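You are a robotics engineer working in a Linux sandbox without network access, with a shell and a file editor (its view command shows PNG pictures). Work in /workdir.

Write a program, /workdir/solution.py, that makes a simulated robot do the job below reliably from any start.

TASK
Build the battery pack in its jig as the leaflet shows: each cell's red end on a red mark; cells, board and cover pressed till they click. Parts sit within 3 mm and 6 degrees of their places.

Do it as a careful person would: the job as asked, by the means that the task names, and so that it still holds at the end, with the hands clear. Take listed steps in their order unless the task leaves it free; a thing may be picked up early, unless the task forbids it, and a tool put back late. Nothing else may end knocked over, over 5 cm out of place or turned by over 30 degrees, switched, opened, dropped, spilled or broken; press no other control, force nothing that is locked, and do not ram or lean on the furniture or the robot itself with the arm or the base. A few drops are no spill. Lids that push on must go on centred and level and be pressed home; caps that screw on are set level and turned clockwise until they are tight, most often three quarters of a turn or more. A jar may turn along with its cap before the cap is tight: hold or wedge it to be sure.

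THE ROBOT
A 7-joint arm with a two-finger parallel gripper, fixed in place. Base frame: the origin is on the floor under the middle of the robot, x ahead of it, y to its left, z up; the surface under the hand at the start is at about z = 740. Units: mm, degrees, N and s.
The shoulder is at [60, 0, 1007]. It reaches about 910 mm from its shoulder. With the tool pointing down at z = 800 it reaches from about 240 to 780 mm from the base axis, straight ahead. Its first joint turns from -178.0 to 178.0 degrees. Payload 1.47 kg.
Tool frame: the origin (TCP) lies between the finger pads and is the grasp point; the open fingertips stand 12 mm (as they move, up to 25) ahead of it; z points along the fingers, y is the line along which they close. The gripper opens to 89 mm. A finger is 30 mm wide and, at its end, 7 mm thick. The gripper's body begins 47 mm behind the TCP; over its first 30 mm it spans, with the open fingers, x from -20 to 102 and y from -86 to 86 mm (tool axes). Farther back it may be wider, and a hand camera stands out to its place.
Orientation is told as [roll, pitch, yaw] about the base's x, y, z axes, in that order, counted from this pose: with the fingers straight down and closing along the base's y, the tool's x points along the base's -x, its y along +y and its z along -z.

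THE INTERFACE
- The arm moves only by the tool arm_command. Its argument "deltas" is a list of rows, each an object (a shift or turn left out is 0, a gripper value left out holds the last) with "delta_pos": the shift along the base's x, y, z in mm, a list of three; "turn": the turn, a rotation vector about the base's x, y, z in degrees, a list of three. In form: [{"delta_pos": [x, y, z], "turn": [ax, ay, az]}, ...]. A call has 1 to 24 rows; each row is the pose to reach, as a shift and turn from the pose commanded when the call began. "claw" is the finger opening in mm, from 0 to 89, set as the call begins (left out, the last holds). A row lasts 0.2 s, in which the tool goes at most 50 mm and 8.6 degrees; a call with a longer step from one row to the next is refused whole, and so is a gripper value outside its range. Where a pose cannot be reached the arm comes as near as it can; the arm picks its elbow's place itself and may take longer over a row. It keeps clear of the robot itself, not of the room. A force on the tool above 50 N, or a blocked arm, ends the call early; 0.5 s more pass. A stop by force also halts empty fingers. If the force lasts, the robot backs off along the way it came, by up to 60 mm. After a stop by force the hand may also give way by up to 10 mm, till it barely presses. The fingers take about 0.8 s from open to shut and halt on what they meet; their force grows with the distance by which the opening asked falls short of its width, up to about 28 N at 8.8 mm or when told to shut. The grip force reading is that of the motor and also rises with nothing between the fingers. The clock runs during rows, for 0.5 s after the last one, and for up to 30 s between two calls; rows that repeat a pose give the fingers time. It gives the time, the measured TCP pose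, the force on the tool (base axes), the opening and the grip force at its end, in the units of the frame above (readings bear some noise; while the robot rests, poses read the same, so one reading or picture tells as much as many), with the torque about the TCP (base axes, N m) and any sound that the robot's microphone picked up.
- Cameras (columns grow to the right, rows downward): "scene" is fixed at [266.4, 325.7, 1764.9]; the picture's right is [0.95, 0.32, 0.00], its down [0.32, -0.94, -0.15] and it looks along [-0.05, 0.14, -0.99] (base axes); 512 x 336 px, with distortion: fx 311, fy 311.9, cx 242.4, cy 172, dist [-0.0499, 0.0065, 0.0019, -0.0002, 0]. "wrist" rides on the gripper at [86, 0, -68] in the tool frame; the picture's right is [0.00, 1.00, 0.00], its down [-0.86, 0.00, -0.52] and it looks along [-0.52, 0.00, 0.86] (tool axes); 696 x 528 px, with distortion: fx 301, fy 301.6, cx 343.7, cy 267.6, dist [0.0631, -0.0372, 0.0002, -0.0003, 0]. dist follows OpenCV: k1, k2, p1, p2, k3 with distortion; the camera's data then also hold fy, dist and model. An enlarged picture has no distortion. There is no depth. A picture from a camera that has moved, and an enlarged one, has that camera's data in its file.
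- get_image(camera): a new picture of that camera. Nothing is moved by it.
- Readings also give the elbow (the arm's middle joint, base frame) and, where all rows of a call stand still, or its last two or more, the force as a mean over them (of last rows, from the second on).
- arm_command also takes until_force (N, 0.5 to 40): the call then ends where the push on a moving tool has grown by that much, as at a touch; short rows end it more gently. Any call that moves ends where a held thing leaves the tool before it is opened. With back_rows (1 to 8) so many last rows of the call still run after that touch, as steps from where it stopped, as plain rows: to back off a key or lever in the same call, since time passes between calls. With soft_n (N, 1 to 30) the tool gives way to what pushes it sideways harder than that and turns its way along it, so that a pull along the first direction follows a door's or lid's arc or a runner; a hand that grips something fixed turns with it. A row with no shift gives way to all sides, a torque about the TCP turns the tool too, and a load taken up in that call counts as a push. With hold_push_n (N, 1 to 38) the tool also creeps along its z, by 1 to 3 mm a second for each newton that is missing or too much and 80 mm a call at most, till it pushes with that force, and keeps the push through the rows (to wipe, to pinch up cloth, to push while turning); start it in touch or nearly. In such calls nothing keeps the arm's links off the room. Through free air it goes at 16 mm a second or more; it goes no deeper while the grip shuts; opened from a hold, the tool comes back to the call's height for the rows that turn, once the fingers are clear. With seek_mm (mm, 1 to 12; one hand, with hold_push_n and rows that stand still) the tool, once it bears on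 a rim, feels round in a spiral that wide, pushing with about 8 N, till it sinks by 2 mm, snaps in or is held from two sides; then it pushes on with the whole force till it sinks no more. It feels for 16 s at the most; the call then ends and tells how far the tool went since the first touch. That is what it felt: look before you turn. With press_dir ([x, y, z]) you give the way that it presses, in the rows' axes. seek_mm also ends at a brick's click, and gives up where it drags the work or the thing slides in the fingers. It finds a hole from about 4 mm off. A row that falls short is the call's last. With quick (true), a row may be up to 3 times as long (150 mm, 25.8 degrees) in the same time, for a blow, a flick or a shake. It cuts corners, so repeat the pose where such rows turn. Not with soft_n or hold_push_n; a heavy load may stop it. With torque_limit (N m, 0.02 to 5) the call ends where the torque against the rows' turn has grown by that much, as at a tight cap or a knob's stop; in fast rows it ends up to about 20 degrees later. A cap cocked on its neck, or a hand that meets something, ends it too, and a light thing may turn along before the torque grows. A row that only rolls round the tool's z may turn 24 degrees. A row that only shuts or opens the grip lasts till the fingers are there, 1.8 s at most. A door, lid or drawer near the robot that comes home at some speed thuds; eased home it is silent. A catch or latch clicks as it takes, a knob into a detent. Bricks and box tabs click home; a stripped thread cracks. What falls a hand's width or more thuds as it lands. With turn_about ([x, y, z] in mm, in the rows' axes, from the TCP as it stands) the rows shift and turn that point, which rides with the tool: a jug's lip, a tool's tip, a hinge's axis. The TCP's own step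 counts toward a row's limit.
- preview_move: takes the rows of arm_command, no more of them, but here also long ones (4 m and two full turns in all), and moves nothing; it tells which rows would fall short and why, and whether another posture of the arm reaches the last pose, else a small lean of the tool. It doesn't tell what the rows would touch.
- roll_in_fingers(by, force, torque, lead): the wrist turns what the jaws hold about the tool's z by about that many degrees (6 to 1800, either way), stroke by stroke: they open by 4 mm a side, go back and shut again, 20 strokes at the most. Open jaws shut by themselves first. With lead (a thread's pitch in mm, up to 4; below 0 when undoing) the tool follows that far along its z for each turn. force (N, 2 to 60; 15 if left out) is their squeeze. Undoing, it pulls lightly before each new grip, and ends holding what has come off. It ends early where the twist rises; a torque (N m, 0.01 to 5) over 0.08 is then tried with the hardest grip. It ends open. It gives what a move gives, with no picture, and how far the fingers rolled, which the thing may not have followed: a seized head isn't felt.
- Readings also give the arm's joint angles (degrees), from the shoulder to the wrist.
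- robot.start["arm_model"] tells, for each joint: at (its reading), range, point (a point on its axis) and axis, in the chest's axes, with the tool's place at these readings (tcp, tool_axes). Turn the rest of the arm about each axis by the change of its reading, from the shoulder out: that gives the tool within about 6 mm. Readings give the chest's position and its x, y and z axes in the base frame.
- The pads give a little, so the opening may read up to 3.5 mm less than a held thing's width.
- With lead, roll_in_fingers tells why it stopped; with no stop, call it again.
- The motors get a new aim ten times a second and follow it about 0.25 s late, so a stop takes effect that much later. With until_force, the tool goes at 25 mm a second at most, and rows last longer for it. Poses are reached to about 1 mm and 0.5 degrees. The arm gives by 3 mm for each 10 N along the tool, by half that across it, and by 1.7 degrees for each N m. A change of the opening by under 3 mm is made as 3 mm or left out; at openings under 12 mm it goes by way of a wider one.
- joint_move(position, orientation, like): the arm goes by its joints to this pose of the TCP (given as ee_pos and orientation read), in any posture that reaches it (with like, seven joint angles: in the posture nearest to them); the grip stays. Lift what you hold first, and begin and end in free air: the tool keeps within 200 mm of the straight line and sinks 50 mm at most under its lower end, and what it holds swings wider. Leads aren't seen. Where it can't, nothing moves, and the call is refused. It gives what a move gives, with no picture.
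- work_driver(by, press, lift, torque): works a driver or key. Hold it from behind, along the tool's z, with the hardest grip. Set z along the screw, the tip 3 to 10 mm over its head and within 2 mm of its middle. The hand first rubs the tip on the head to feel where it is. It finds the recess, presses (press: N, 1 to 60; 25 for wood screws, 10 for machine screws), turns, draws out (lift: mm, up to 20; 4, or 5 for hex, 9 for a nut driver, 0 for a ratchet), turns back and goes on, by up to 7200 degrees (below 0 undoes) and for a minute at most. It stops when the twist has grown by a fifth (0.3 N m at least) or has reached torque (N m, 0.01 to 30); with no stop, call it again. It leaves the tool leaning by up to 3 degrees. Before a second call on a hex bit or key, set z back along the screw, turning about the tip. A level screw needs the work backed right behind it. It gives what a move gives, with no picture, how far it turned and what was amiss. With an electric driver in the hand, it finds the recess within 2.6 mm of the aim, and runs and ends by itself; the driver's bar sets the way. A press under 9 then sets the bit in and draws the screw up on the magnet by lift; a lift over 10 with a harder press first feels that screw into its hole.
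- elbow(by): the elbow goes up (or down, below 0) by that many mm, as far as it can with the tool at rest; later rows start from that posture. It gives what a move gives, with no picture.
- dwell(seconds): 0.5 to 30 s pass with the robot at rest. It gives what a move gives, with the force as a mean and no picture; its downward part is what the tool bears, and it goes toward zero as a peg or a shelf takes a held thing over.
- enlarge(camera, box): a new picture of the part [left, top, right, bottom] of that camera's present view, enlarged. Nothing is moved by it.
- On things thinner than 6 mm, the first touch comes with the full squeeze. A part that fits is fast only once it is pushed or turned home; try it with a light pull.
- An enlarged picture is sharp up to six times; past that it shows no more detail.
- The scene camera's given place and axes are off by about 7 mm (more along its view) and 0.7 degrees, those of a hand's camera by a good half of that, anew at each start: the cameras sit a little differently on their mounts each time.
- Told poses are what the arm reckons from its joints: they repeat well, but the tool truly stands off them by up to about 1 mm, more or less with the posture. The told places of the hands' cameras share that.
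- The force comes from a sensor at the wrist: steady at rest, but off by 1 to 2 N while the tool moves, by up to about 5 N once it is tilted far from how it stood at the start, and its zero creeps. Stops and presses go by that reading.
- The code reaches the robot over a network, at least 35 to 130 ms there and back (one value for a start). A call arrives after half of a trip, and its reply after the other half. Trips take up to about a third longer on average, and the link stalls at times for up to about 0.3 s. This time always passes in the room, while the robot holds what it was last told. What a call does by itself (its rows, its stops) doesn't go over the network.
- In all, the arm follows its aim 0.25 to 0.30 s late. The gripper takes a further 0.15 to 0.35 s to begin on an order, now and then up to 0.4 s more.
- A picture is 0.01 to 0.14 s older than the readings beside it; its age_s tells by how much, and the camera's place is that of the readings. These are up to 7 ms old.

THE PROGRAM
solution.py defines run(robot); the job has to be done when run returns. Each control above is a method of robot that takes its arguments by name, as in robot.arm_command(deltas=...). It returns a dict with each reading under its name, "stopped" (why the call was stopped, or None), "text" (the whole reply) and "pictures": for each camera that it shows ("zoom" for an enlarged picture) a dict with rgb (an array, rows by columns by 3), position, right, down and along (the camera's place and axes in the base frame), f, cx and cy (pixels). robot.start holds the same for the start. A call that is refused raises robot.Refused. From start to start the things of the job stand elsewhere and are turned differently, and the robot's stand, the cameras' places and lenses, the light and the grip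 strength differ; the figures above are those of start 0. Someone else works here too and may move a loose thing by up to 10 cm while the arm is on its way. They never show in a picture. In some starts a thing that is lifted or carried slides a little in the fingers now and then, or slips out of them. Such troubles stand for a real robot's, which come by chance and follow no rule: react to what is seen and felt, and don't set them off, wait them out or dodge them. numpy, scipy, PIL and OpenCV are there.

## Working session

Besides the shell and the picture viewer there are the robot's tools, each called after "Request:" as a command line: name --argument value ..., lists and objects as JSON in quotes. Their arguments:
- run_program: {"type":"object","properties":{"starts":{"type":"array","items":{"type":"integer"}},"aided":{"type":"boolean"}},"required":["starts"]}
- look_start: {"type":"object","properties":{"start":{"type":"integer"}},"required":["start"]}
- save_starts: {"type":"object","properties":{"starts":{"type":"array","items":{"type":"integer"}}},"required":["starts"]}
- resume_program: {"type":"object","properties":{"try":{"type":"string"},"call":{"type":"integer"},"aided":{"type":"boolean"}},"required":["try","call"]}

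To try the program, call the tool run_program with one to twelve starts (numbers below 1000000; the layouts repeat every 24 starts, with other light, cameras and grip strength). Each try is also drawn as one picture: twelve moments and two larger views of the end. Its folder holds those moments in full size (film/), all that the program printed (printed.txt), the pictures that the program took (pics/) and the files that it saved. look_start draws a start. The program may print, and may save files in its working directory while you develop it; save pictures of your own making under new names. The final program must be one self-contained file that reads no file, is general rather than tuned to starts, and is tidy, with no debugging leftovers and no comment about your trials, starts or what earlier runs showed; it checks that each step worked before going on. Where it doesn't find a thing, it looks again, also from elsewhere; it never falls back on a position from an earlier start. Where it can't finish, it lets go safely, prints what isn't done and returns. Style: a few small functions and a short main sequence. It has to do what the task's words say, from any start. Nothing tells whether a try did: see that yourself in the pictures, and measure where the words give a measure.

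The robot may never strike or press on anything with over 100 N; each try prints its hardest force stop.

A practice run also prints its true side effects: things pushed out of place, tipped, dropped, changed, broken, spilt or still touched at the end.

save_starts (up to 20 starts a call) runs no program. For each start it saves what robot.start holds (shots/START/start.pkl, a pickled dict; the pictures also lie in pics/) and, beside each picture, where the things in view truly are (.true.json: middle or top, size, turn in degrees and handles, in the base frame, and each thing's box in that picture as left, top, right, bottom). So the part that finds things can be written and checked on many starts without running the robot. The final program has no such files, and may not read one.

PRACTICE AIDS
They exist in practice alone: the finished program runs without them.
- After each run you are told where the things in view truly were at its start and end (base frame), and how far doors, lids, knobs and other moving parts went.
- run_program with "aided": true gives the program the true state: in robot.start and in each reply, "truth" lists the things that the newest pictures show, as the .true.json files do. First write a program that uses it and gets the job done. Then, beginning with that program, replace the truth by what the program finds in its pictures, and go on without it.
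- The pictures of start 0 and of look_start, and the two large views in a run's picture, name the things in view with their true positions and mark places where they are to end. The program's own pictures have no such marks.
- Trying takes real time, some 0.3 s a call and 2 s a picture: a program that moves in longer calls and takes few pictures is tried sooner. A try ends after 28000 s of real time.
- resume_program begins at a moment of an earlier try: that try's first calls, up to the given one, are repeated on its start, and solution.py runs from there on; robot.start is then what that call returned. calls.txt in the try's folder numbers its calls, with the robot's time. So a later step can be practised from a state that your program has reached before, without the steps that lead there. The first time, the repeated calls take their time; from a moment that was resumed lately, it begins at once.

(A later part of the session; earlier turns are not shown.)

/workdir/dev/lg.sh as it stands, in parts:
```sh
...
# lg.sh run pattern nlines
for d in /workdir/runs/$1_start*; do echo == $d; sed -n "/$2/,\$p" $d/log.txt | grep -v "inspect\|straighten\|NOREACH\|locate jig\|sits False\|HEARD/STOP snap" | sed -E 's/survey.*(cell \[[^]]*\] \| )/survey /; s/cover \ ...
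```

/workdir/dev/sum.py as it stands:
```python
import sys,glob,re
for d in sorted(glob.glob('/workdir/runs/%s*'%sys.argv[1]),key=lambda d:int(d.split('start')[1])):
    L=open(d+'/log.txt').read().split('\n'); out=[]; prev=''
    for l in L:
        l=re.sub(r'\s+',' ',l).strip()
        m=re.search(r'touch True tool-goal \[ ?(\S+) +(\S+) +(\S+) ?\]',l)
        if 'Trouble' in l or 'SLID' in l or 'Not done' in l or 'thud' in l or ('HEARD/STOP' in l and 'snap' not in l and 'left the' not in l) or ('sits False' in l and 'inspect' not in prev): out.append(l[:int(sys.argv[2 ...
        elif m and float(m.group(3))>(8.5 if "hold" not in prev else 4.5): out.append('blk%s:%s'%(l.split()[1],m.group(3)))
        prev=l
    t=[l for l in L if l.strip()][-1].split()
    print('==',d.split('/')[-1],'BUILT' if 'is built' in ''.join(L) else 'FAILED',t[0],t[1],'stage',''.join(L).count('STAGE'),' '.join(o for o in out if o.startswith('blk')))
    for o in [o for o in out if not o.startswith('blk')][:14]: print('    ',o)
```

Request:
run_program --starts '[48,49,50,51,52,53,54,55,56,57,58,59]'

```text
start 48: the program ran to its end; ended at 553 s after 445 calls; force stops 0; side effects: none; picture: runs/034_start48/film.png
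truly, at the start (base frame, mm): battery jig middle [110.0, 595.0, 749.0], turned 0.0 degrees; battery shell middle [30.0, 459.0, 756.0], turned 1.0 degrees; contact plate middle [377.0, 652.0, 753.0], turned 2.0 degrees; contact plate middle [419.0, 653.0, 753.0], turned 2.0 degrees; protection board middle [468.0, 459.0, 746.0], turned -136.0 degrees; battery cover middle [32.0, 371.0, 751.0], turned 1.0 degrees; lithium cell middle [206.0, 539.0, 749.0], turned 1.0 degrees; lithium cell middle [355.0, 378.0, 753.0], turned 180.0 degrees; lithium cell middle [208.0, 322.0, 749.0], turned 20.0 degrees; lithium cell middle [368.0, 502.0, 753.0], turned 14.0 degrees; lithium cell middle [247.0, 439.0, 753.0], turned 117.0 degrees; lithium cell middle [474.0, 676.0, 749.0], turned -91.0 degrees; cell tray middle [305.0, 430.0, 747.0], turned 0.0 degrees
truly, at the end (base frame, mm): battery jig middle [110.0, 595.0, 749.0], turned 0.0 degrees; battery shell middle [110.0, 595.0, 764.0], turned 0.0 degrees; contact plate middle [144.0, 596.0, 763.0], turned 0.0 degrees; protection board middle [110.0, 595.0, 779.0], turned 0.0 degrees; battery cover middle [110.0, 595.0, 771.0], turned 0.0 degrees; lithium cell middle [110.0, 579.0, 764.0], turned 0.0 degrees; shell tray middle [31.0, 415.0, 743.0], turned 1.0 degrees; battery leaflet middle [157.0, 839.0, 873.0], turned -6.0 degrees; plate tray middle [358.0, 619.0, 746.0], turned 3.0 degrees; cell tray middle [305.0, 430.0, 747.0], turned 0.0 degrees; label printer middle [-188.0, 755.0, 802.0], turned 0.0 degrees
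truly, parts that move: print key slides from 0 (shut) to 2 (open) mm: -0 at the start, -0 to -0 on the way, -0 at the end
The battery pack is built.

start 49: the program ran to its end; ended at 674 s after 540 calls; force stops 0; side effects: none; picture: runs/034_start49/film.png
truly, at the start (base frame, mm): battery jig middle [568.0, 107.0, 749.0], turned -99.0 degrees; battery shell middle [430.0, 107.0, 756.0], turned -88.0 degrees; contact plate middle [589.0, -93.0, 753.0], turned -90.0 degrees; contact plate middle [589.0, -135.0, 753.0], turned -90.0 degrees; contact plate middle [589.0, -177.0, 753.0], turned -90.0 degrees; contact plate middle [588.0, -219.0, 753.0], turned -90.0 degrees; protection board middle [699.0, -316.0, 746.0], turned 4.0 degrees; battery cover middle [342.0, 104.0, 751.0], turned -88.0 degrees; lithium cell middle [310.0, -321.0, 749.0], turned 69.0 degrees; lithium cell middle [388.0, -336.0, 749.0], turned -136.0 degrees; lithium cell middle [380.0, -105.0, 753.0], turned 90.0 degrees; lithium cell middle [380.0, -205.0, 753.0], turned -90.0 degrees; lithium cell middle [432.0, -105.0, 753.0], turned -90.0 degrees; shell tray middle [386.0, 106.0, 743.0], turned -88.0 degrees; plate tray middle [557.0, -156.0, 746.0], turned -90.0 degrees; print key middle [667.0, 310.0, 831.0], slid to -0.0 (shut 0.0, open 2.0)
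truly, at the end (base frame, mm): battery jig middle [568.0, 107.0, 749.0], turned -99.0 degrees; battery shell middle [568.0, 107.0, 764.0], turned -99.0 degrees; contact plate middle [563.0, 72.0, 763.0], turned -99.0 degrees; protection board middle [568.0, 107.0, 779.0], turned -99.0 degrees; battery cover middle [568.0, 107.0, 771.0], turned -99.0 degrees; lithium cell middle [552.0, 109.0, 764.0], turned -99.0 degrees; shell tray middle [386.0, 106.0, 743.0], turned -88.0 degrees; battery leaflet middle [830.0, 35.0, 873.0], turned -96.0 degrees; label printer middle [705.0, 338.0, 802.0], turned -90.0 degrees; plate tray middle [555.0, -156.0, 746.0], turned -90.0 degrees; cell tray middle [379.0, -155.0, 747.0], turned -90.0 degrees; laptop service cover middle [487.0, 500.0, 761.0], turned -94.0 degrees; label printer cord middle [923.0, 343.0, 768.0]
truly, parts that move: print key slides from 0 (shut) to 2 (open) mm: -0 at the start, -0 to -0 on the way, -0 at the end
Trouble: the board does not go into its seat
The battery pack is built.

start 50: the program ran to its end; ended at 589 s after 492 calls; force stops 0; side effects: none; picture: runs/034_start50/film.png
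truly, at the start (base frame, mm): battery jig middle [160.0, 545.0, 749.0], turned 0.0 degrees; battery shell middle [82.0, 424.0, 756.0], turned -7.0 degrees; contact plate middle [352.0, 609.0, 753.0], turned 2.0 degrees; contact plate middle [394.0, 611.0, 753.0], turned 2.0 degrees; contact plate middle [436.0, 612.0, 753.0], turned 2.0 degrees; contact plate middle [478.0, 614.0, 753.0], turned 2.0 degrees; protection board middle [519.0, 445.0, 746.0], turned -148.0 degrees; battery cover middle [72.0, 337.0, 751.0], turned -7.0 degrees; lithium cell middle [521.0, 350.0, 749.0], turned -163.0 degrees; lithium cell middle [401.0, 341.0, 753.0], turned -180.0 degrees; lithium cell middle [300.0, 392.0, 753.0], turned -180.0 degrees; lithium cell middle [386.0, 419.0, 753.0], turned -160.0 degrees; lithium cell middle [270.0, 628.0, 749.0], turned -3.0 degrees; lithium cell middle [421.0, 265.0, 749.0], turned -179.0 degrees; shell tray middle [77.0, 380.0, 743.0], turned -7.0 degrees; print key middle [-110.0, 667.0, 831.0], slid to -0.0 (shut 0.0, open 2.0)
truly, at the end (base frame, mm): battery jig middle [160.0, 545.0, 749.0], turned 0.0 degrees; battery shell middle [160.0, 545.0, 764.0], turned 0.0 degrees; protection board middle [160.0, 545.0, 779.0], turned 0.0 degrees; battery cover middle [160.0, 545.0, 771.0], turned 0.0 degrees; lithium cell middle [160.0, 529.0, 764.0], turned 0.0 degrees; lithium cell middle [160.0, 562.0, 764.0], turned 0.0 degrees; shell tray middle [77.0, 380.0, 743.0], turned -7.0 degrees; cell tray middle [350.0, 392.0, 747.0], turned 0.0 degrees; plate tray middle [416.0, 579.0, 746.0], turned 3.0 degrees; battery leaflet middle [260.0, 817.0, 873.0], turned 13.0 degrees; print key middle [-110.0, 667.0, 831.0], slid to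 -0.0 (shut 0.0, open 2.0); label printer middle [-138.0, 705.0, 802.0], turned 0.0 degrees
truly, parts that move: print key slides from 0 (shut) to 2 (open) mm: -0 at the start, -0 to -0 on the way, -0 at the end
Trouble: the cell is not where it was seen
Trouble: a move was stopped: stopped in row 4: the held thing left the tool; the commanded pose is now the measured one
The battery pack is built.

start 51: the program ran to its end; ended at 297 s after 256 calls; force stops 0; side effects: bp plate0 is still touched; picture: runs/034_start51/film.png
truly, at the start (base frame, mm): battery jig middle [5.0, 625.0, 749.0], turned 159.0 degrees; battery shell middle [-15.0, 474.0, 756.0], turned 0.0 degrees; contact plate middle [251.0, 660.0, 753.0], turned -4.0 degrees; contact plate middle [292.0, 658.0, 753.0], turned -4.0 degrees; contact plate middle [334.0, 655.0, 753.0], turned -4.0 degrees; contact plate middle [376.0, 652.0, 753.0], turned -4.0 degrees; protection board middle [435.0, 608.0, 746.0], turned 101.0 degrees; battery cover middle [-15.0, 386.0, 751.0], turned 0.0 degrees; lithium cell middle [428.0, 376.0, 749.0], turned -120.0 degrees; lithium cell middle [425.0, 435.0, 749.0], turned -127.0 degrees; lithium cell middle [205.0, 430.0, 753.0], turned 180.0 degrees; lithium cell middle [305.0, 430.0, 753.0], turned 0.0 degrees; lithium cell middle [128.0, 470.0, 749.0], turned -96.0 degrees; lithium cell middle [305.0, 482.0, 753.0], turned 180.0 degrees; cell tray middle [255.0, 430.0, 747.0], turned 0.0 degrees; shell tray middle [-15.0, 430.0, 743.0], turned 0.0 degrees
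truly, at the end (base frame, mm): battery jig middle [5.0, 625.0, 749.0], turned 159.0 degrees; battery shell middle [4.0, 625.0, 764.0], turned -21.0 degrees; contact plate middle [106.0, 430.0, 821.0], turned 120.0 degrees; protection board middle [435.0, 608.0, 746.0], turned 101.0 degrees; battery cover middle [-15.0, 386.0, 751.0], turned 0.0 degrees; lithium cell middle [428.0, 376.0, 749.0], turned -120.0 degrees; lithium cell middle [425.0, 435.0, 749.0], turned -127.0 degrees; lithium cell middle [205.0, 430.0, 753.0], turned -180.0 degrees; lithium cell middle [305.0, 430.0, 753.0], turned 0.0 degrees; lithium cell middle [128.0, 470.0, 749.0], turned -96.0 degrees; lithium cell middle [305.0, 482.0, 753.0], turned -180.0 degrees; shell tray middle [-15.0, 430.0, 743.0], turned 0.0 degrees; cell tray middle [255.0, 430.0, 747.0], turned 0.0 degrees; plate tray middle [311.0, 624.0, 746.0], turned -4.0 degrees; battery leaflet middle [72.0, 839.0, 873.0], turned -2.0 degrees
truly, parts that move: print key slides from 0 (shut) to 2 (open) mm: -0 at the start, -0 to -0 on the way, -0 at the end
Trouble: a move was stopped: stopped in row 6: the held thing left the tool; the commanded pose is now the measured one
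Trouble: a move was stopped: stopped in row 14: the arm was blocked (arm near the robot's body); the commanded pose is now the measured one
Trouble: the contact plate is not where it was seen
Trouble: a pose is out of reach
Trouble: a pose is out of reach
Trouble: a pose is out of reach
Trouble: a pose is out of reach
Trouble: a pose is out of reach
Trouble: a pose is out of reach
Trouble: a pose is out of reach
Not done: contact plate, contact plate, contact plate, contact plate, cell, cell, cell, cell, cell, cell, board, cover

start 52: the program ran to its end; ended at 539 s after 451 calls; force stops 0; side effects: none; picture: runs/034_start52/film.png
truly, at the start (base frame, mm): battery jig middle [46.0, 586.0, 749.0], turned -14.0 degrees; battery shell middle [35.0, 424.0, 756.0], turned 0.0 degrees; contact plate middle [363.0, 644.0, 753.0], turned -22.0 degrees; contact plate middle [402.0, 629.0, 753.0], turned -22.0 degrees; contact plate middle [441.0, 614.0, 753.0], turned -22.0 degrees; contact plate middle [481.0, 598.0, 753.0], turned -22.0 degrees; protection board middle [370.0, 518.0, 753.0], turned -47.0 degrees; battery cover middle [35.0, 336.0, 751.0], turned 0.0 degrees; lithium cell middle [173.0, 358.0, 749.0], turned 97.0 degrees; lithium cell middle [478.0, 316.0, 749.0], turned 151.0 degrees; lithium cell middle [318.0, 367.0, 753.0], turned 92.0 degrees; lithium cell middle [475.0, 389.0, 749.0], turned 177.0 degrees; lithium cell middle [255.0, 432.0, 753.0], turned 0.0 degrees; lithium cell middle [282.0, 306.0, 753.0], turned -176.0 degrees; cell tray middle [305.0, 380.0, 747.0], turned 0.0 degrees
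truly, at the end (base frame, mm): battery jig middle [46.0, 586.0, 749.0], turned -14.0 degrees; battery shell middle [46.0, 586.0, 764.0], turned -14.0 degrees; contact plate middle [80.0, 579.0, 763.0], turned -12.0 degrees; protection board middle [46.0, 586.0, 779.0], turned -14.0 degrees; battery cover middle [46.0, 586.0, 771.0], turned -14.0 degrees; lithium cell middle [42.0, 570.0, 764.0], turned -14.0 degrees; shell tray middle [35.0, 380.0, 743.0], turned 0.0 degrees; battery leaflet middle [152.0, 827.0, 873.0], turned 0.0 degrees; label printer middle [-188.0, 705.0, 802.0], turned 0.0 degrees; cell tray middle [305.0, 380.0, 747.0], turned 0.0 degrees; plate tray middle [409.0, 589.0, 746.0], turned -21.0 degrees; laptop service cover middle [-350.0, 487.0, 761.0], turned -4.0 degrees; label printer cord middle [-194.0, 923.0, 768.0]; usb stick middle [-325.0, 838.0, 832.0], turned 0.0 degrees
truly, parts that move: print key slides from 0 (shut) to 2 (open) mm: -0 at the start, -0 to -0 on the way, -0 at the end
The battery pack is built.

start 53: the program ran to its end; ended at 737 s after 581 calls; force stops 0; side effects: none; picture: runs/034_start53/film.png
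truly, at the start (base frame, mm): battery jig middle [10.0, 595.0, 749.0], turned 0.0 degrees; battery shell middle [-71.0, 483.0, 756.0], turned 1.0 degrees; contact plate middle [219.0, 669.0, 753.0], turned 1.0 degrees; contact plate middle [261.0, 669.0, 753.0], turned 1.0 degrees; contact plate middle [303.0, 670.0, 753.0], turned 1.0 degrees; contact plate middle [345.0, 670.0, 753.0], turned 1.0 degrees; protection board middle [337.0, 568.0, 753.0], turned -162.0 degrees; battery cover middle [-69.0, 395.0, 751.0], turned 1.0 degrees; lithium cell middle [374.0, 471.0, 749.0], turned 88.0 degrees; lithium cell middle [255.0, 378.0, 753.0], turned 180.0 degrees; lithium cell middle [84.0, 692.0, 749.0], turned 162.0 degrees; lithium cell middle [255.0, 430.0, 753.0], turned 0.0 degrees; lithium cell middle [155.0, 391.0, 753.0], turned -64.0 degrees; lithium cell middle [107.0, 324.0, 749.0], turned 4.0 degrees; cell tray middle [205.0, 430.0, 747.0], turned 0.0 degrees
truly, at the end (base frame, mm): battery jig middle [10.0, 595.0, 749.0], turned 0.0 degrees; battery shell middle [10.0, 595.0, 764.0], turned 0.0 degrees; protection board middle [10.0, 595.0, 779.0], turned 0.0 degrees; battery cover middle [10.0, 595.0, 771.0], turned 0.0 degrees; lithium cell middle [10.0, 579.0, 764.0], turned 0.0 degrees; lithium cell middle [10.0, 612.0, 764.0], turned 1.0 degrees; shell tray middle [-70.0, 439.0, 743.0], turned 1.0 degrees; battery leaflet middle [68.0, 861.0, 873.0], turned -10.0 degrees; cell tray middle [205.0, 430.0, 747.0], turned 0.0 degrees; plate tray middle [282.0, 637.0, 746.0], turned 1.0 degrees; print key middle [-260.0, 717.0, 831.0], slid to -0.0 (shut 0.0, open 2.0); label printer middle [-288.0, 755.0, 802.0], turned 0.0 degrees; computer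 power button middle [-365.0, 828.0, 796.0], slid to -0.0 (shut 0.0, open 2.0)
truly, parts that move: print key slides from 0 (shut) to 2 (open) mm: -0 at the start, -0 to -0 on the way, -0 at the end; computer power button slides from 0 (shut) to 2 (open) mm: -0 at the start, -0 to -0 on the way, -0 at the end
Trouble: a move was stopped: stopped in row 4: the held thing left the tool; the commanded pose is now the measured one
Trouble: a move was stopped: stopped in row 7: the held thing left the tool; the commanded pose is now the measured one
Trouble: the fingers did not shut on the cell
The battery pack is built.

start 54: the program ran to its end; ended at 664 s after 519 calls; force stops 0; side effects: none; picture: runs/034_start54/film.png
truly, at the start (base frame, mm): battery jig middle [3.0, 598.0, 749.0], turned 167.0 degrees; battery shell middle [-30.0, 436.0, 756.0], turned 1.0 degrees; contact plate middle [257.0, 638.0, 753.0], turned -2.0 degrees; contact plate middle [299.0, 636.0, 753.0], turned -2.0 degrees; contact plate middle [341.0, 635.0, 753.0], turned -2.0 degrees; contact plate middle [383.0, 634.0, 753.0], turned -2.0 degrees; protection board middle [188.0, 497.0, 746.0], turned 0.0 degrees; battery cover middle [-29.0, 348.0, 751.0], turned 1.0 degrees; lithium cell middle [306.0, 433.0, 753.0], turned -126.0 degrees; lithium cell middle [209.0, 364.0, 753.0], turned -103.0 degrees; lithium cell middle [425.0, 289.0, 749.0], turned -178.0 degrees; lithium cell middle [433.0, 434.0, 749.0], turned -48.0 degrees; lithium cell middle [431.0, 361.0, 749.0], turned 9.0 degrees; lithium cell middle [278.0, 265.0, 749.0], turned -6.0 degrees; shell tray middle [-29.0, 392.0, 743.0], turned 1.0 degrees; label printer middle [-238.0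, 705.0, 802.0], turned 0.0 degrees
truly, at the end (base frame, mm): battery jig middle [3.0, 598.0, 749.0], turned 168.0 degrees; battery shell middle [3.0, 598.0, 764.0], turned -12.0 degrees; contact plate middle [37.0, 591.0, 763.0], turned -13.0 degrees; protection board middle [3.0, 598.0, 779.0], turned -13.0 degrees; battery cover middle [3.0, 598.0, 771.0], turned -13.0 degrees; lithium cell middle [6.0, 615.0, 764.0], turned -13.0 degrees; shell tray middle [-29.0, 392.0, 743.0], turned 1.0 degrees; battery leaflet middle [166.0, 806.0, 873.0], turned -2.0 degrees; label printer middle [-238.0, 705.0, 802.0], turned 0.0 degrees; plate tray middle [319.0, 604.0, 746.0], turned -2.0 degrees; cell tray middle [255.0, 380.0, 747.0], turned 0.0 degrees; label printer cord middle [-244.0, 923.0, 768.0]; laptop service cover middle [-400.0, 487.0, 761.0], turned -4.0 degrees; usb stick middle [-375.0, 838.0, 832.0], turned 0.0 degrees
truly, parts that move: print key slides from 0 (shut) to 2 (open) mm: -0 at the start, -0 to -0 on the way, -0 at the end
Trouble: the fingers did not shut on the cell
The battery pack is built.

start 55: the program ran to its end; ended at 482 s after 425 calls; force stops 0; side effects: none; picture: runs/034_start55/film.png
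truly, at the start (base frame, mm): battery jig middle [465.0, 518.0, 749.0], turned 149.0 degrees; battery shell middle [325.0, 432.0, 756.0], turned -48.0 degrees; contact plate middle [622.0, 396.0, 753.0], turned -28.0 degrees; contact plate middle [659.0, 376.0, 753.0], turned -28.0 degrees; contact plate middle [696.0, 357.0, 753.0], turned -28.0 degrees; contact plate middle [733.0, 337.0, 753.0], turned -28.0 degrees; protection board middle [662.0, 265.0, 753.0], turned 153.0 degrees; battery cover middle [260.0, 373.0, 751.0], turned -48.0 degrees; lithium cell middle [294.0, 229.0, 749.0], turned 130.0 degrees; lithium cell middle [587.0, 130.0, 749.0], turned -135.0 degrees; lithium cell middle [444.0, 76.0, 749.0], turned 124.0 degrees; lithium cell middle [649.0, 109.0, 749.0], turned 142.0 degrees; lithium cell middle [576.0, 40.0, 749.0], turned -155.0 degrees; lithium cell middle [517.0, 194.0, 753.0], turned -45.0 degrees; shell tray middle [293.0, 402.0, 743.0], turned -48.0 degrees; cover screw middle [113.0, 606.0, 762.0], turned to 720.0 degrees (shut 0.0, open 720.0)
truly, at the end (base frame, mm): battery jig middle [465.0, 518.0, 749.0], turned 149.0 degrees; battery shell middle [465.0, 518.0, 764.0], turned -31.0 degrees; contact plate middle [433.0, 267.0, 745.0], turned -148.0 degrees; contact plate middle [659.0, 376.0, 753.0], turned -28.0 degrees; contact plate middle [696.0, 357.0, 753.0], turned -28.0 degrees; contact plate middle [733.0, 337.0, 753.0], turned -28.0 degrees; protection board middle [662.0, 265.0, 753.0], turned 153.0 degrees; battery cover middle [260.0, 373.0, 751.0], turned -48.0 degrees; lithium cell middle [294.0, 229.0, 749.0], turned 130.0 degrees; lithium cell middle [587.0, 130.0, 749.0], turned -135.0 degrees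; lithium cell middle [444.0, 76.0, 749.0], turned 124.0 degrees; lithium cell middle [649.0, 109.0, 749.0], turned 142.0 degrees; lithium cell middle [576.0, 40.0, 749.0], turned -155.0 degrees; lithium cell middle [517.0, 194.0, 753.0], turned -45.0 degrees; shell tray middle [293.0, 402.0, 743.0], turned -48.0 degrees; cell tray middle [484.0, 195.0, 747.0], turned -45.0 degrees
truly, parts that move: cover screw turns from 0 (shut) to 720 (open) degrees: 720 at the start, 720 to 720 on the way, 720 at the end; print key slides from 0 (shut) to 2 (open) mm: -0 at the start, -0 to -0 on the way, -0 at the end
Trouble: a move was stopped: stopped in row 3: the held thing left the tool; the commanded pose is now the measured one
Trouble: the contact plate is not where it was seen
Trouble: there is no place to stand a plate up
Trouble: there is no place to stand a plate up
Trouble: there is no place to stand a plate up
Trouble: there is no place to stand a plate up
Trouble: there is no place to stand a plate up
Trouble: there is no place to stand a plate up
Trouble: there is no place to stand a plate up
Not done: contact plate, contact plate, contact plate, contact plate, cell, cell, cell, cell, cell, cell, board, cover

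start 56: the program ran to its end; ended at 340 s after 299 calls; force stops 0; side effects: none; picture: runs/034_start56/film.png
truly, at the start (base frame, mm): battery jig middle [110.0, 545.0, 749.0], turned 0.0 degrees; battery shell middle [43.0, 408.0, 756.0], turned 2.0 degrees; contact plate middle [292.0, 604.0, 753.0], turned 0.0 degrees; contact plate middle [334.0, 604.0, 753.0], turned 0.0 degrees; contact plate middle [376.0, 604.0, 753.0], turned 0.0 degrees; contact plate middle [418.0, 604.0, 753.0], turned 0.0 degrees; protection board middle [454.0, 704.0, 746.0], turned 20.0 degrees; battery cover middle [45.0, 321.0, 751.0], turned 2.0 degrees; lithium cell middle [166.0, 644.0, 749.0], turned -106.0 degrees; lithium cell middle [355.0, 328.0, 753.0], turned 180.0 degrees; lithium cell middle [442.0, 311.0, 749.0], turned -132.0 degrees; lithium cell middle [491.0, 469.0, 749.0], turned -62.0 degrees; lithium cell middle [365.0, 425.0, 753.0], turned 83.0 degrees; lithium cell middle [495.0, 566.0, 749.0], turned 127.0 degrees; shell tray middle [44.0, 364.0, 743.0], turned 2.0 degrees; cell tray middle [305.0, 380.0, 747.0], turned 0.0 degrees
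truly, at the end (base frame, mm): battery jig middle [110.0, 545.0, 749.0], turned 0.0 degrees; battery shell middle [79.0, 481.0, 761.0], turned 0.0 degrees; contact plate middle [334.0, 604.0, 753.0], turned 0.0 degrees; contact plate middle [376.0, 604.0, 753.0], turned 0.0 degrees; contact plate middle [418.0, 604.0, 753.0], turned 0.0 degrees; protection board middle [454.0, 704.0, 746.0], turned 20.0 degrees; battery cover middle [45.0, 320.0, 751.0], turned 2.0 degrees; lithium cell middle [166.0, 644.0, 749.0], turned -106.0 degrees; lithium cell middle [355.0, 328.0, 753.0], turned 180.0 degrees; lithium cell middle [442.0, 311.0, 749.0], turned -132.0 degrees; lithium cell middle [491.0, 469.0, 749.0], turned -62.0 degrees; lithium cell middle [365.0, 425.0, 753.0], turned 83.0 degrees; lithium cell middle [495.0, 566.0, 749.0], turned 127.0 degrees; shell tray middle [44.0, 364.0, 743.0], turned 2.0 degrees; cell tray middle [305.0, 380.0, 747.0], turned 0.0 degrees; plate tray middle [355.0, 572.0, 746.0], turned 0.0 degrees
truly, parts that move: print key slides from 0 (shut) to 2 (open) mm: -0 at the start, -0 to -0 on the way, -0 at the end
Trouble: a move was stopped: stopped in row 5: the held thing left the tool; the commanded pose is now the measured one
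Trouble: the shell is not where it was seen
Trouble: the shell is not where it was seen
Trouble: the shell is not where it was seen
Trouble: the shell is not where it was seen
Trouble: the shell is not where it was seen
Trouble: the shell is not where it was seen
Trouble: the shell is not where it was seen
Trouble: the shell is not where it was seen
Not done: shell, contact plate, contact plate, contact plate, contact plate, cell, cell, cell, cell, cell, cell, board, cover

start 57: the program ran to its end; ended at 502 s after 439 calls; force stops 0; side effects: none; picture: runs/034_start57/film.png
truly, at the start (base frame, mm): battery jig middle [10.0, 595.0, 749.0], turned 0.0 degrees; battery shell middle [-81.0, 473.0, 756.0], turned -1.0 degrees; contact plate middle [199.0, 644.0, 753.0], turned 5.0 degrees; contact plate middle [241.0, 648.0, 753.0], turned 5.0 degrees; protection board middle [390.0, 583.0, 746.0], turned 83.0 degrees; battery cover middle [-82.0, 385.0, 751.0], turned -1.0 degrees; lithium cell middle [80.0, 383.0, 749.0], turned -84.0 degrees; lithium cell middle [255.0, 378.0, 753.0], turned -180.0 degrees; lithium cell middle [155.0, 430.0, 753.0], turned -180.0 degrees; lithium cell middle [372.0, 393.0, 749.0], turned 84.0 degrees; lithium cell middle [249.0, 450.0, 753.0], turned -115.0 degrees; lithium cell middle [71.0, 492.0, 749.0], turned -87.0 degrees; shell tray middle [-81.0, 429.0, 743.0], turned -1.0 degrees; cell tray middle [205.0, 430.0, 747.0], turned 0.0 degrees; plate tray middle [264.0, 618.0, 746.0], turned 5.0 degrees
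truly, at the end (base frame, mm): battery jig middle [10.0, 595.0, 749.0], turned 0.0 degrees; battery shell middle [10.0, 595.0, 764.0], turned 0.0 degrees; contact plate middle [45.0, 596.0, 763.0], turned 2.0 degrees; protection board middle [10.0, 595.0, 779.0], turned 0.0 degrees; battery cover middle [10.0, 595.0, 771.0], turned 0.0 degrees; lithium cell middle [10.0, 579.0, 764.0], turned 0.0 degrees; shell tray middle [-81.0, 429.0, 743.0], turned -1.0 degrees; battery leaflet middle [50.0, 832.0, 873.0], turned -4.0 degrees; plate tray middle [264.0, 618.0, 746.0], turned 5.0 degrees; cell tray middle [205.0, 430.0, 747.0], turned 0.0 degrees; label printer middle [-288.0, 755.0, 802.0], turned 0.0 degrees
truly, parts that move: print key slides from 0 (shut) to 2 (open) mm: -0 at the start, -0 to -0 on the way, -0 at the end
The battery pack is built.

start 58: the program ran to its end; ended at 527 s after 432 calls; force stops 0; side effects: none; picture: runs/034_start58/film.png
truly, at the start (base frame, mm): battery jig middle [556.0, -129.0, 749.0], turned -78.0 degrees; battery shell middle [359.0, -66.0, 756.0], turned -89.0 degrees; contact plate middle [552.0, -341.0, 753.0], turned -91.0 degrees; contact plate middle [551.0, -383.0, 753.0], turned -91.0 degrees; contact plate middle [551.0, -425.0, 753.0], turned -91.0 degrees; contact plate middle [550.0, -467.0, 753.0], turned -91.0 degrees; protection board middle [636.0, -441.0, 746.0], turned -85.0 degrees; battery cover middle [271.0, -67.0, 751.0], turned -89.0 degrees; lithium cell middle [318.0, -408.0, 753.0], turned -178.0 degrees; lithium cell middle [320.0, -481.0, 749.0], turned -172.0 degrees; lithium cell middle [397.0, -526.0, 749.0], turned 171.0 degrees; lithium cell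 middle [484.0, -540.0, 749.0], turned 112.0 degrees; lithium cell middle [318.0, -286.0, 753.0], turned -51.0 degrees; lithium cell middle [386.0, -395.0, 753.0], turned 91.0 degrees; cell tray middle [334.0, -346.0, 747.0], turned -89.0 degrees; shell tray middle [315.0, -67.0, 743.0], turned -89.0 degrees
truly, at the end (base frame, mm): battery jig middle [556.0, -129.0, 749.0], turned -78.0 degrees; battery shell middle [556.0, -129.0, 764.0], turned -78.0 degrees; contact plate middle [564.0, -163.0, 763.0], turned -76.0 degrees; protection board middle [556.0, -129.0, 779.0], turned -77.0 degrees; battery cover middle [556.0, -129.0, 771.0], turned -78.0 degrees; lithium cell middle [573.0, -126.0, 764.0], turned -78.0 degrees; battery leaflet middle [784.0, -208.0, 873.0], turned -97.0 degrees; print key middle [617.0, 110.0, 831.0], slid to -0.0 (shut 0.0, open 2.0); shell tray middle [315.0, -67.0, 743.0], turned -89.0 degrees; label printer middle [655.0, 138.0, 802.0], turned -90.0 degrees; plate tray middle [519.0, -403.0, 746.0], turned -91.0 degrees; cell tray middle [333.0, -346.0, 747.0], turned -89.0 degrees; label printer cord middle [873.0, 144.0, 768.0]
truly, parts that move: print key slides from 0 (shut) to 2 (open) mm: -0 at the start, -0 to -0 on the way, -0 at the end
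The battery pack is built.

start 59: the program ran to its end; ended at 749 s after 592 calls; force stops 0; side effects: none; picture: runs/034_start59/film.png
truly, at the start (base frame, mm): battery jig middle [495.0, -60.0, 749.0], turned -90.0 degrees; battery shell middle [372.0, 29.0, 756.0], turned -92.0 degrees; contact plate middle [546.0, -255.0, 753.0], turned -83.0 degrees; contact plate middle [552.0, -297.0, 753.0], turned -83.0 degrees; contact plate middle [557.0, -339.0, 753.0], turned -83.0 degrees; contact plate middle [562.0, -380.0, 753.0], turned -83.0 degrees; protection board middle [472.0, -361.0, 757.0], turned 77.0 degrees; battery cover middle [284.0, 32.0, 751.0], turned -92.0 degrees; lithium cell middle [602.0, -144.0, 749.0], turned -36.0 degrees; lithium cell middle [233.0, -417.0, 749.0], turned 126.0 degrees; lithium cell middle [332.0, -130.0, 749.0], turned 13.0 degrees; lithium cell middle [330.0, -305.0, 753.0], turned -90.0 degrees; lithium cell middle [382.0, -205.0, 753.0], turned -90.0 degrees; lithium cell middle [335.0, -429.0, 749.0], turned -123.0 degrees; shell tray middle [328.0, 30.0, 743.0], turned -92.0 degrees; print key middle [617.0, 210.0, 831.0], slid to -0.0 (shut 0.0, open 2.0)
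truly, at the end (base frame, mm): battery jig middle [495.0, -60.0, 749.0], turned -90.0 degrees; battery shell middle [495.0, -60.0, 764.0], turned -90.0 degrees; protection board middle [495.0, -60.0, 779.0], turned -90.0 degrees; battery cover middle [495.0, -60.0, 771.0], turned -90.0 degrees; lithium cell middle [512.0, -60.0, 764.0], turned -90.0 degrees; lithium cell middle [479.0, -60.0, 764.0], turned -90.0 degrees; shell tray middle [328.0, 30.0, 743.0], turned -92.0 degrees; battery leaflet middle [754.0, -146.0, 873.0], turned -88.0 degrees; cell tray middle [331.0, -255.0, 747.0], turned -90.0 degrees; plate tray middle [522.0, -322.0, 746.0], turned -83.0 degrees; label printer middle [655.0, 238.0, 802.0], turned -90.0 degrees
truly, parts that move: print key slides from 0 (shut) to 2 (open) mm: -0 at the start, -0 to -0 on the way, -0 at the end
Trouble: a move was stopped: stopped in row 3: the held thing left the tool; the commanded pose is now the measured one
Trouble: a move was stopped: stopped in row 16: the held thing left the tool; the commanded pose is now the measured one
Trouble: the board is not where it was seen
The battery pack is built.
```

```bash
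cd /workdir; python dev/sum.py 034 150; for s in 51 55 56; do echo == $s; sed -n '/left the tool/,$p' runs/034_start$s/log.txt | grep -v "inspect\|straighten\|locate jig\|sits False\|HEARD/STOP snap" | sed -E 's/survey.*/survey/' | cut -c1-190 | head -22; done
```

```text
== 034_start48 BUILT 553 #445 stage 1 blk#56:5.2
== 034_start49 BUILT 674 #540 stage 0 blk#56:5.7 blk#62:6.5 blk#394:7.2 blk#400:7.2 blk#406:7.1 blk#412:6.9 blk#418:7. blk#424:6.9 blk#430:7. blk#436:7. blk#442:7. blk#448:6.9
     557 #448 >>> Trouble: the board does not go into its seat
== 034_start50 BUILT 589 #492 stage 0 
     235 #209 >>> Trouble: the cell is not where it was seen
     263 #234 sits False cell share 0.00 [-0. 0. 0. -0. -0. -0.]
     528 #440 >>> Trouble: a move was stopped: stopped in row 4: the held thing left the tool; the commanded pose is now the measured one
     555 #464 sits False cover share 0.25 [ 0.4 -2.1 -0.1 0. -0.7 -0.1]
== 034_start51 FAILED 297 #256 stage 1 blk#56:6.3 blk#62:5.5 blk#68:5.8 blk#74:6.4
     116 #104 >>> Trouble: a move was stopped: stopped in row 6: the held thing left the tool; the commanded pose is now the measured one
     130 #121 HEARD/STOP None stopped in row 14: the arm was blocked (arm near the robot's body); the commanded pose is now the measured one [-0.9 0.3 0. ]
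     134 #121 >>> Trouble: a move was stopped: stopped in row 14: the arm was blocked (arm near the robot's body); the commanded pose is now the measured o
     162 #145 sits False contact plate share 0.22 [-1.9 0. -0.1 0. -0.6 -0. ]
     170 #152 >>> Trouble: the contact plate is not where it was seen
     282 #232 >>> Trouble: a pose is out of reach
     284 #236 >>> Trouble: a pose is out of reach
     287 #240 >>> Trouble: a pose is out of reach
     289 #244 >>> Trouble: a pose is out of reach
     292 #248 >>> Trouble: a pose is out of reach
     294 #252 >>> Trouble: a pose is out of reach
     297 #256 >>> Trouble: a pose is out of reach
     297 #256 >>> Not done: contact plate, contact plate, contact plate, contact plate, cell, cell, cell, cell, cell, cell, board, cover
== 034_start52 BUILT 539 #451 stage 1 
== 034_start53 BUILT 737 #581 stage 2 
     254 #218 >>> Trouble: a move was stopped: stopped in row 4: the held thing left the tool; the commanded pose is now the measured one
     287 #242 sits False cell share 0.00 [ 0. 0. 0. -0. -0. -0.]
     301 #254 >>> Trouble: a move was stopped: stopped in row 7: the held thing left the tool; the commanded pose is now the measured one
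     346 #289 >>> Trouble: the fingers did not shut on the cell
== 034_start54 BUILT 664 #519 stage 1 
     295 #244 >>> Trouble: the fingers did not shut on the cell
== 034_start55 FAILED 482 #425 stage 0 
     91 #81 >>> Trouble: a move was stopped: stopped in row 3: the held thing left the tool; the commanded pose is now the measured one
     120 #105 sits False contact plate share 0.00 [-0. 0. 0. 0. -0. -0.]
     129 #112 >>> Trouble: the contact plate is not where it was seen
     178 #156 >>> Trouble: there is no place to stand a plate up
     227 #200 >>> Trouble: there is no place to stand a plate up
     256 #225 sits False contact plate share 0.00 [ 0. 0. 0. 0. -0. 0.]
     280 #246 >>> Trouble: there is no place to stand a plate up
     309 #271 sits False contact plate share 0.00 [-0. 0. 0. -0. -0. -0.]
     333 #292 >>> Trouble: there is no place to stand a plate up
     382 #336 >>> Trouble: there is no place to stand a plate up
     431 #380 >>> Trouble: there is no place to stand a plate up
     480 #424 >>> Trouble: there is no place to stand a plate up
     482 #425 >>> Not done: contact plate, contact plate, contact plate, contact plate, cell, cell, cell, cell, cell, cell, board, cover
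== 034_start56 FAILED 340 #299 stage 0 
     56 #53 >>> Trouble: a move was stopped: stopped in row 5: the held thing left the tool; the commanded pose is now the measured one
     86 #77 sits False shell share 0.00 [ 0. 0. 0. 0. 0. -0.]
     95 #84 >>> Trouble: the shell is not where it was seen
     128 #114 >>> Trouble: the shell is not where it was seen
     158 #139 sits False shell share 0.00 [-0. 0. 0. 0. 0. -0.]
     163 #145 >>> Trouble: the shell is not where it was seen
     196 #175 >>> Trouble: the shell is not where it was seen
     226 #200 sits False shell share 0.00 [ 0. 0. 0. 0. -0. -0.]
     235 #207 >>> Trouble: the shell is not where it was seen
     272 #238 >>> Trouble: the shell is not where it was seen
     306 #268 >>> Trouble: the shell is not where it was seen
     338 #298 >>> Trouble: the shell is not where it was seen
     340 #299 >>> Not done: shell, contact plate, contact plate, contact plate, contact plate, cell, cell, cell, cell, cell, cell, board, cover
== 034_start57 BUILT 502 #439 stage 1 
     348 #313 hold cell share 0.87 [-0.3 -0. -1.1 0. 3.8 0.1] w 18.0 SLID
== 034_start58 BUILT 527 #432 stage 0 
== 034_start59 BUILT 749 #592 stage 2 
     273 #241 >>> Trouble: a move was stopped: stopped in row 3: the held thing left the tool; the commanded pose is now the measured one
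     300 #265 sits False cell share 0.10 [-0.5 -2.1 0. 0. -0.1 -0.9]
     444 #373 >>> Trouble: a move was stopped: stopped in row 16: the held thing left the tool; the commanded pose is now the measured one
     471 #397 sits False cell share 0.00 [ 0. -0. 0. 0. -0. -0.]
     553 #454 >>> Trouble: the board is not where it was seen
     582 #479 sits False board share 0.04 [-0.2 2.4 0. -0. 0.1 -1.1]
== 51
  114 #104    HEARD/STOP None stopped in row 6: the held thing left the tool; the commanded pose is now the measured one [0.3 0.3 0. ] [49.6, 18.9, 30.9, 119.3, -21.0, 45.1, -42.7]
  116 #104 >>> Trouble: a move was stopped: stopped in row 6: the held thing left the tool; the commanded pose is now the measured one
  124 #114 survey
  130 #121    HEARD/STOP None stopped in row 14: the arm was blocked (arm near the robot's body); the commanded pose is now the measured one [-0.9  0.3  0. ] [107.1, 49.0, -7.9, 65.9, 7.0, 6
  134 #121 >>> Trouble: a move was stopped: stopped in row 14: the arm was blocked (arm near the robot's body); the commanded pose is now the measured one
  143 #131 survey
  152 #140   NOREACH [-592.3  359.3   99.2    0.     0.   -21.1] J[107, 51, -6, 63, 6, 67, 122] el 12
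  170 #152   locate contact plate share 0.00 [-249.1  359.     4.1    0.    -0.    -4. ] moved [ 0.  0.  0. -0.  0.  0.]
  170 #152 >>> Trouble: the contact plate is not where it was seen
  180 #163 survey
  198 #181   NOREACH [-326.8  191.5  140.     0.     0.   159.8] J[48, 10, 35, 122, -7, 50, -93] el -25
  214 #191   find_lost (array([-327.6,  191.6,   11.1,  -11.7,  -40. ,  -22.1]), [0.66, 0.07, 0.75])
  219 #197   locate cover share 0.97 [-515.2   83.2    4.     0.     0.    -0.3] moved [ 1.6 -1.   1.   0.   0.1 -0.1]
  219 #197   perch [-447.5  108.3   18.9    0.     0.    89.7]
  231 #205   locate fallen plate share 0.96 [-328.   191.7   10.5   -8.9  -33.4  -22. ] moved [-0.7 -0.1 -0.2  0.1  7.2 -0.1]
  236 #208   took fallen plate w 51.2 cost 13.9 STAGE [  3.2  -0.   25.1  -0.  -20.  180. ] dev [ 0.3  0.  -0.1] room 24 stretch 501 F [-0.7  1.4  0.1] J[90, 43, 9, 98, -54, 80, 152] el -28
  238 #210   NOREACH [-447.5  105.4   95.   -20.     0.1   89.7] J[90, 36, 10, 100, -52, 84, 147] el -24
  255 #216   touch True tool-goal [-0.7  0.2  3.9] z 785.7 F [0.2 0.5 0.1]
  276 #226   touch False tool-goal [-0.5  0.   0.2] z 773.3 F [-0.2  0.  -0.4]
  277 #227   took fallen plate w 51.2 cost 12.6 direct [22.4  0.  14.2  0.  66.   0. ] dev [-0.2  0.   0.1] room 18 stretch 631 F [-0.1 -0.1 -0.3] J[78, 74, 28, 49, -18, 127, -167] el -42
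  279 #229   NOREACH [-503.3  171.4   95.     0.1   24.   179.8] J[76, 68, 30, 52, -16, 131, -165] el -46
  282 #232 >>> Trouble: a pose is out of reach
== 55
   90 #81    HEARD/STOP None stopped in row 3: the held thing left the tool; the commanded pose is now the measured one [ 0.1 -0.1 -0.2] [23.4, 18.0, 12.5, 117.1, 5.0, 48.8, 62.4]
   91 #81 >>> Trouble: a move was stopped: stopped in row 3: the held thing left the tool; the commanded pose is now the measured one
  100 #91 survey
  109 #100   NOREACH [-577.   322.9   99.4    0.     0.    14.1] J[60, 43, 1, 76, 0, 61, 92] el -2
  129 #112   locate contact plate share 0.00 [-280.4  373.8    4.2    0.    -0.    16.5] moved [ 0.  0.  0. -0. -0. -0.]
  129 #112 >>> Trouble: the contact plate is not where it was seen
  139 #123 survey
  173 #150   find_lost (array([-323. ,  147.5,    4.3,   -2.3,    1.9,   16.5]), [-0.04, -0.03, 1.0])
  178 #156   locate cover share 0.97 [-520.3  101.4    4.1    0.     0.    -3.1] moved [ 0.  -0.2 -1.  -0.  -0.1 -0.2]
  178 #156 >>> Trouble: there is no place to stand a plate up
  188 #167 survey
  222 #194   find_lost (array([-323.1,  147.6,    4.2,   -0.3,   -2.3,   16.8]), [0.04, -0.02, 1.0])
  227 #200   locate cover share 0.95 [-520.4  101.4    4.     0.     0.    -3.1] moved [-0.   0.5  0.6 -0.   0.  -0.1]
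  227 #200 >>> Trouble: there is no place to stand a plate up
  237 #211 survey
  247 #220   NOREACH [-576.7  323.2   99.5    0.     0.    14.2] J[58, 43, 4, 76, -3, 61, 93] el -9
  266 #235   NOREACH [-322.1  147.5  140.     0.     0.    17.2] J[33, 4, 2, 127, 0, 48, 63] el -1
  275 #240   find_lost (array([-323.1,  147.5,    4.3,   -1.8,    0.5,   16.7]), [-0.02, -0.03, 1.0])
  280 #246   locate cover share 0.95 [-520.2  101.4    4.     0.     0.    -3.1] moved [ 0.   0.7  0.2  0.   0.1 -0.1]
  280 #246 >>> Trouble: there is no place to stand a plate up
  290 #257 survey
  300 #266   NOREACH [-576.9  322.9   99.5    0.     0.    14.2] J[67, 44, -9, 76, 7, 62, 88] el 17
== 56
   54 #53    HEARD/STOP None stopped in row 5: the held thing left the tool; the commanded pose is now the measured one [-0.3 -0.2  0. ] [58.2, 26.8, 29.5, 108.1, -16.9, 49.4, -83.9]
   56 #53 >>> Trouble: a move was stopped: stopped in row 5: the held thing left the tool; the commanded pose is now the measured one
   65 #63 survey
   77 #72   NOREACH [-429.7  296.1   96.5    0.     0.    -0.2] J[94, 24, -10, 109, 6, 48, 81] el 18
   95 #84   locate shell share 0.44 [-460.6  236.     0.    -0.    -0.     0. ] moved [ 2.6  1.3 -1.8 -0.1 -0.  -0.5]
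   95 #84 >>> Trouble: the shell is not where it was seen
  106 #95 survey
  128 #114   locate shell share 0.37 [-418.8  236.5    4.5    0.    -0.  -179.9] moved [-1.6 -1.8  2.3  0.   0.1 -0.3]
  128 #114 >>> Trouble: the shell is not where it was seen
  139 #125 survey
  150 #134   NOREACH [-429.7  296.    96.5    0.     0.    -0.2] J[89, 24, -5, 108, 3, 48, 83] el 8
  163 #145   locate shell share 0.29 [-487.9  236.1    4.7    0.     0.   179.6] moved [-2.  -2.3  3.8  0.   0.  -1.2]
  163 #145 >>> Trouble: the shell is not where it was seen
  174 #156 survey
  196 #175   locate shell share 0.30 [-392.2  236.1    2.6    0.     0.     0.1] moved [ 1.1  1.6  1.3 -0.   0.1  0. ]
  196 #175 >>> Trouble: the shell is not where it was seen
  206 #186 survey
  217 #195   NOREACH [-429.6  296.1   96.5    0.     0.    -0.2] J[91, 24, -6, 108, 3, 48, 82] el 11
  235 #207   locate shell share 0.44 [-460.9  234.5   14.8    0.     0.     0.2] moved [ 0.9 -0.  11.5 -0.1 -0.1 -0.5]
  235 #207 >>> Trouble: the shell is not where it was seen
  246 #218 survey
  272 #238   locate shell share 0.30 [-529.9  235.6    3.3    0.1    0.1    0.8] moved [ 0.6  1.7  0.8 -0.   0.  -0.3]
```

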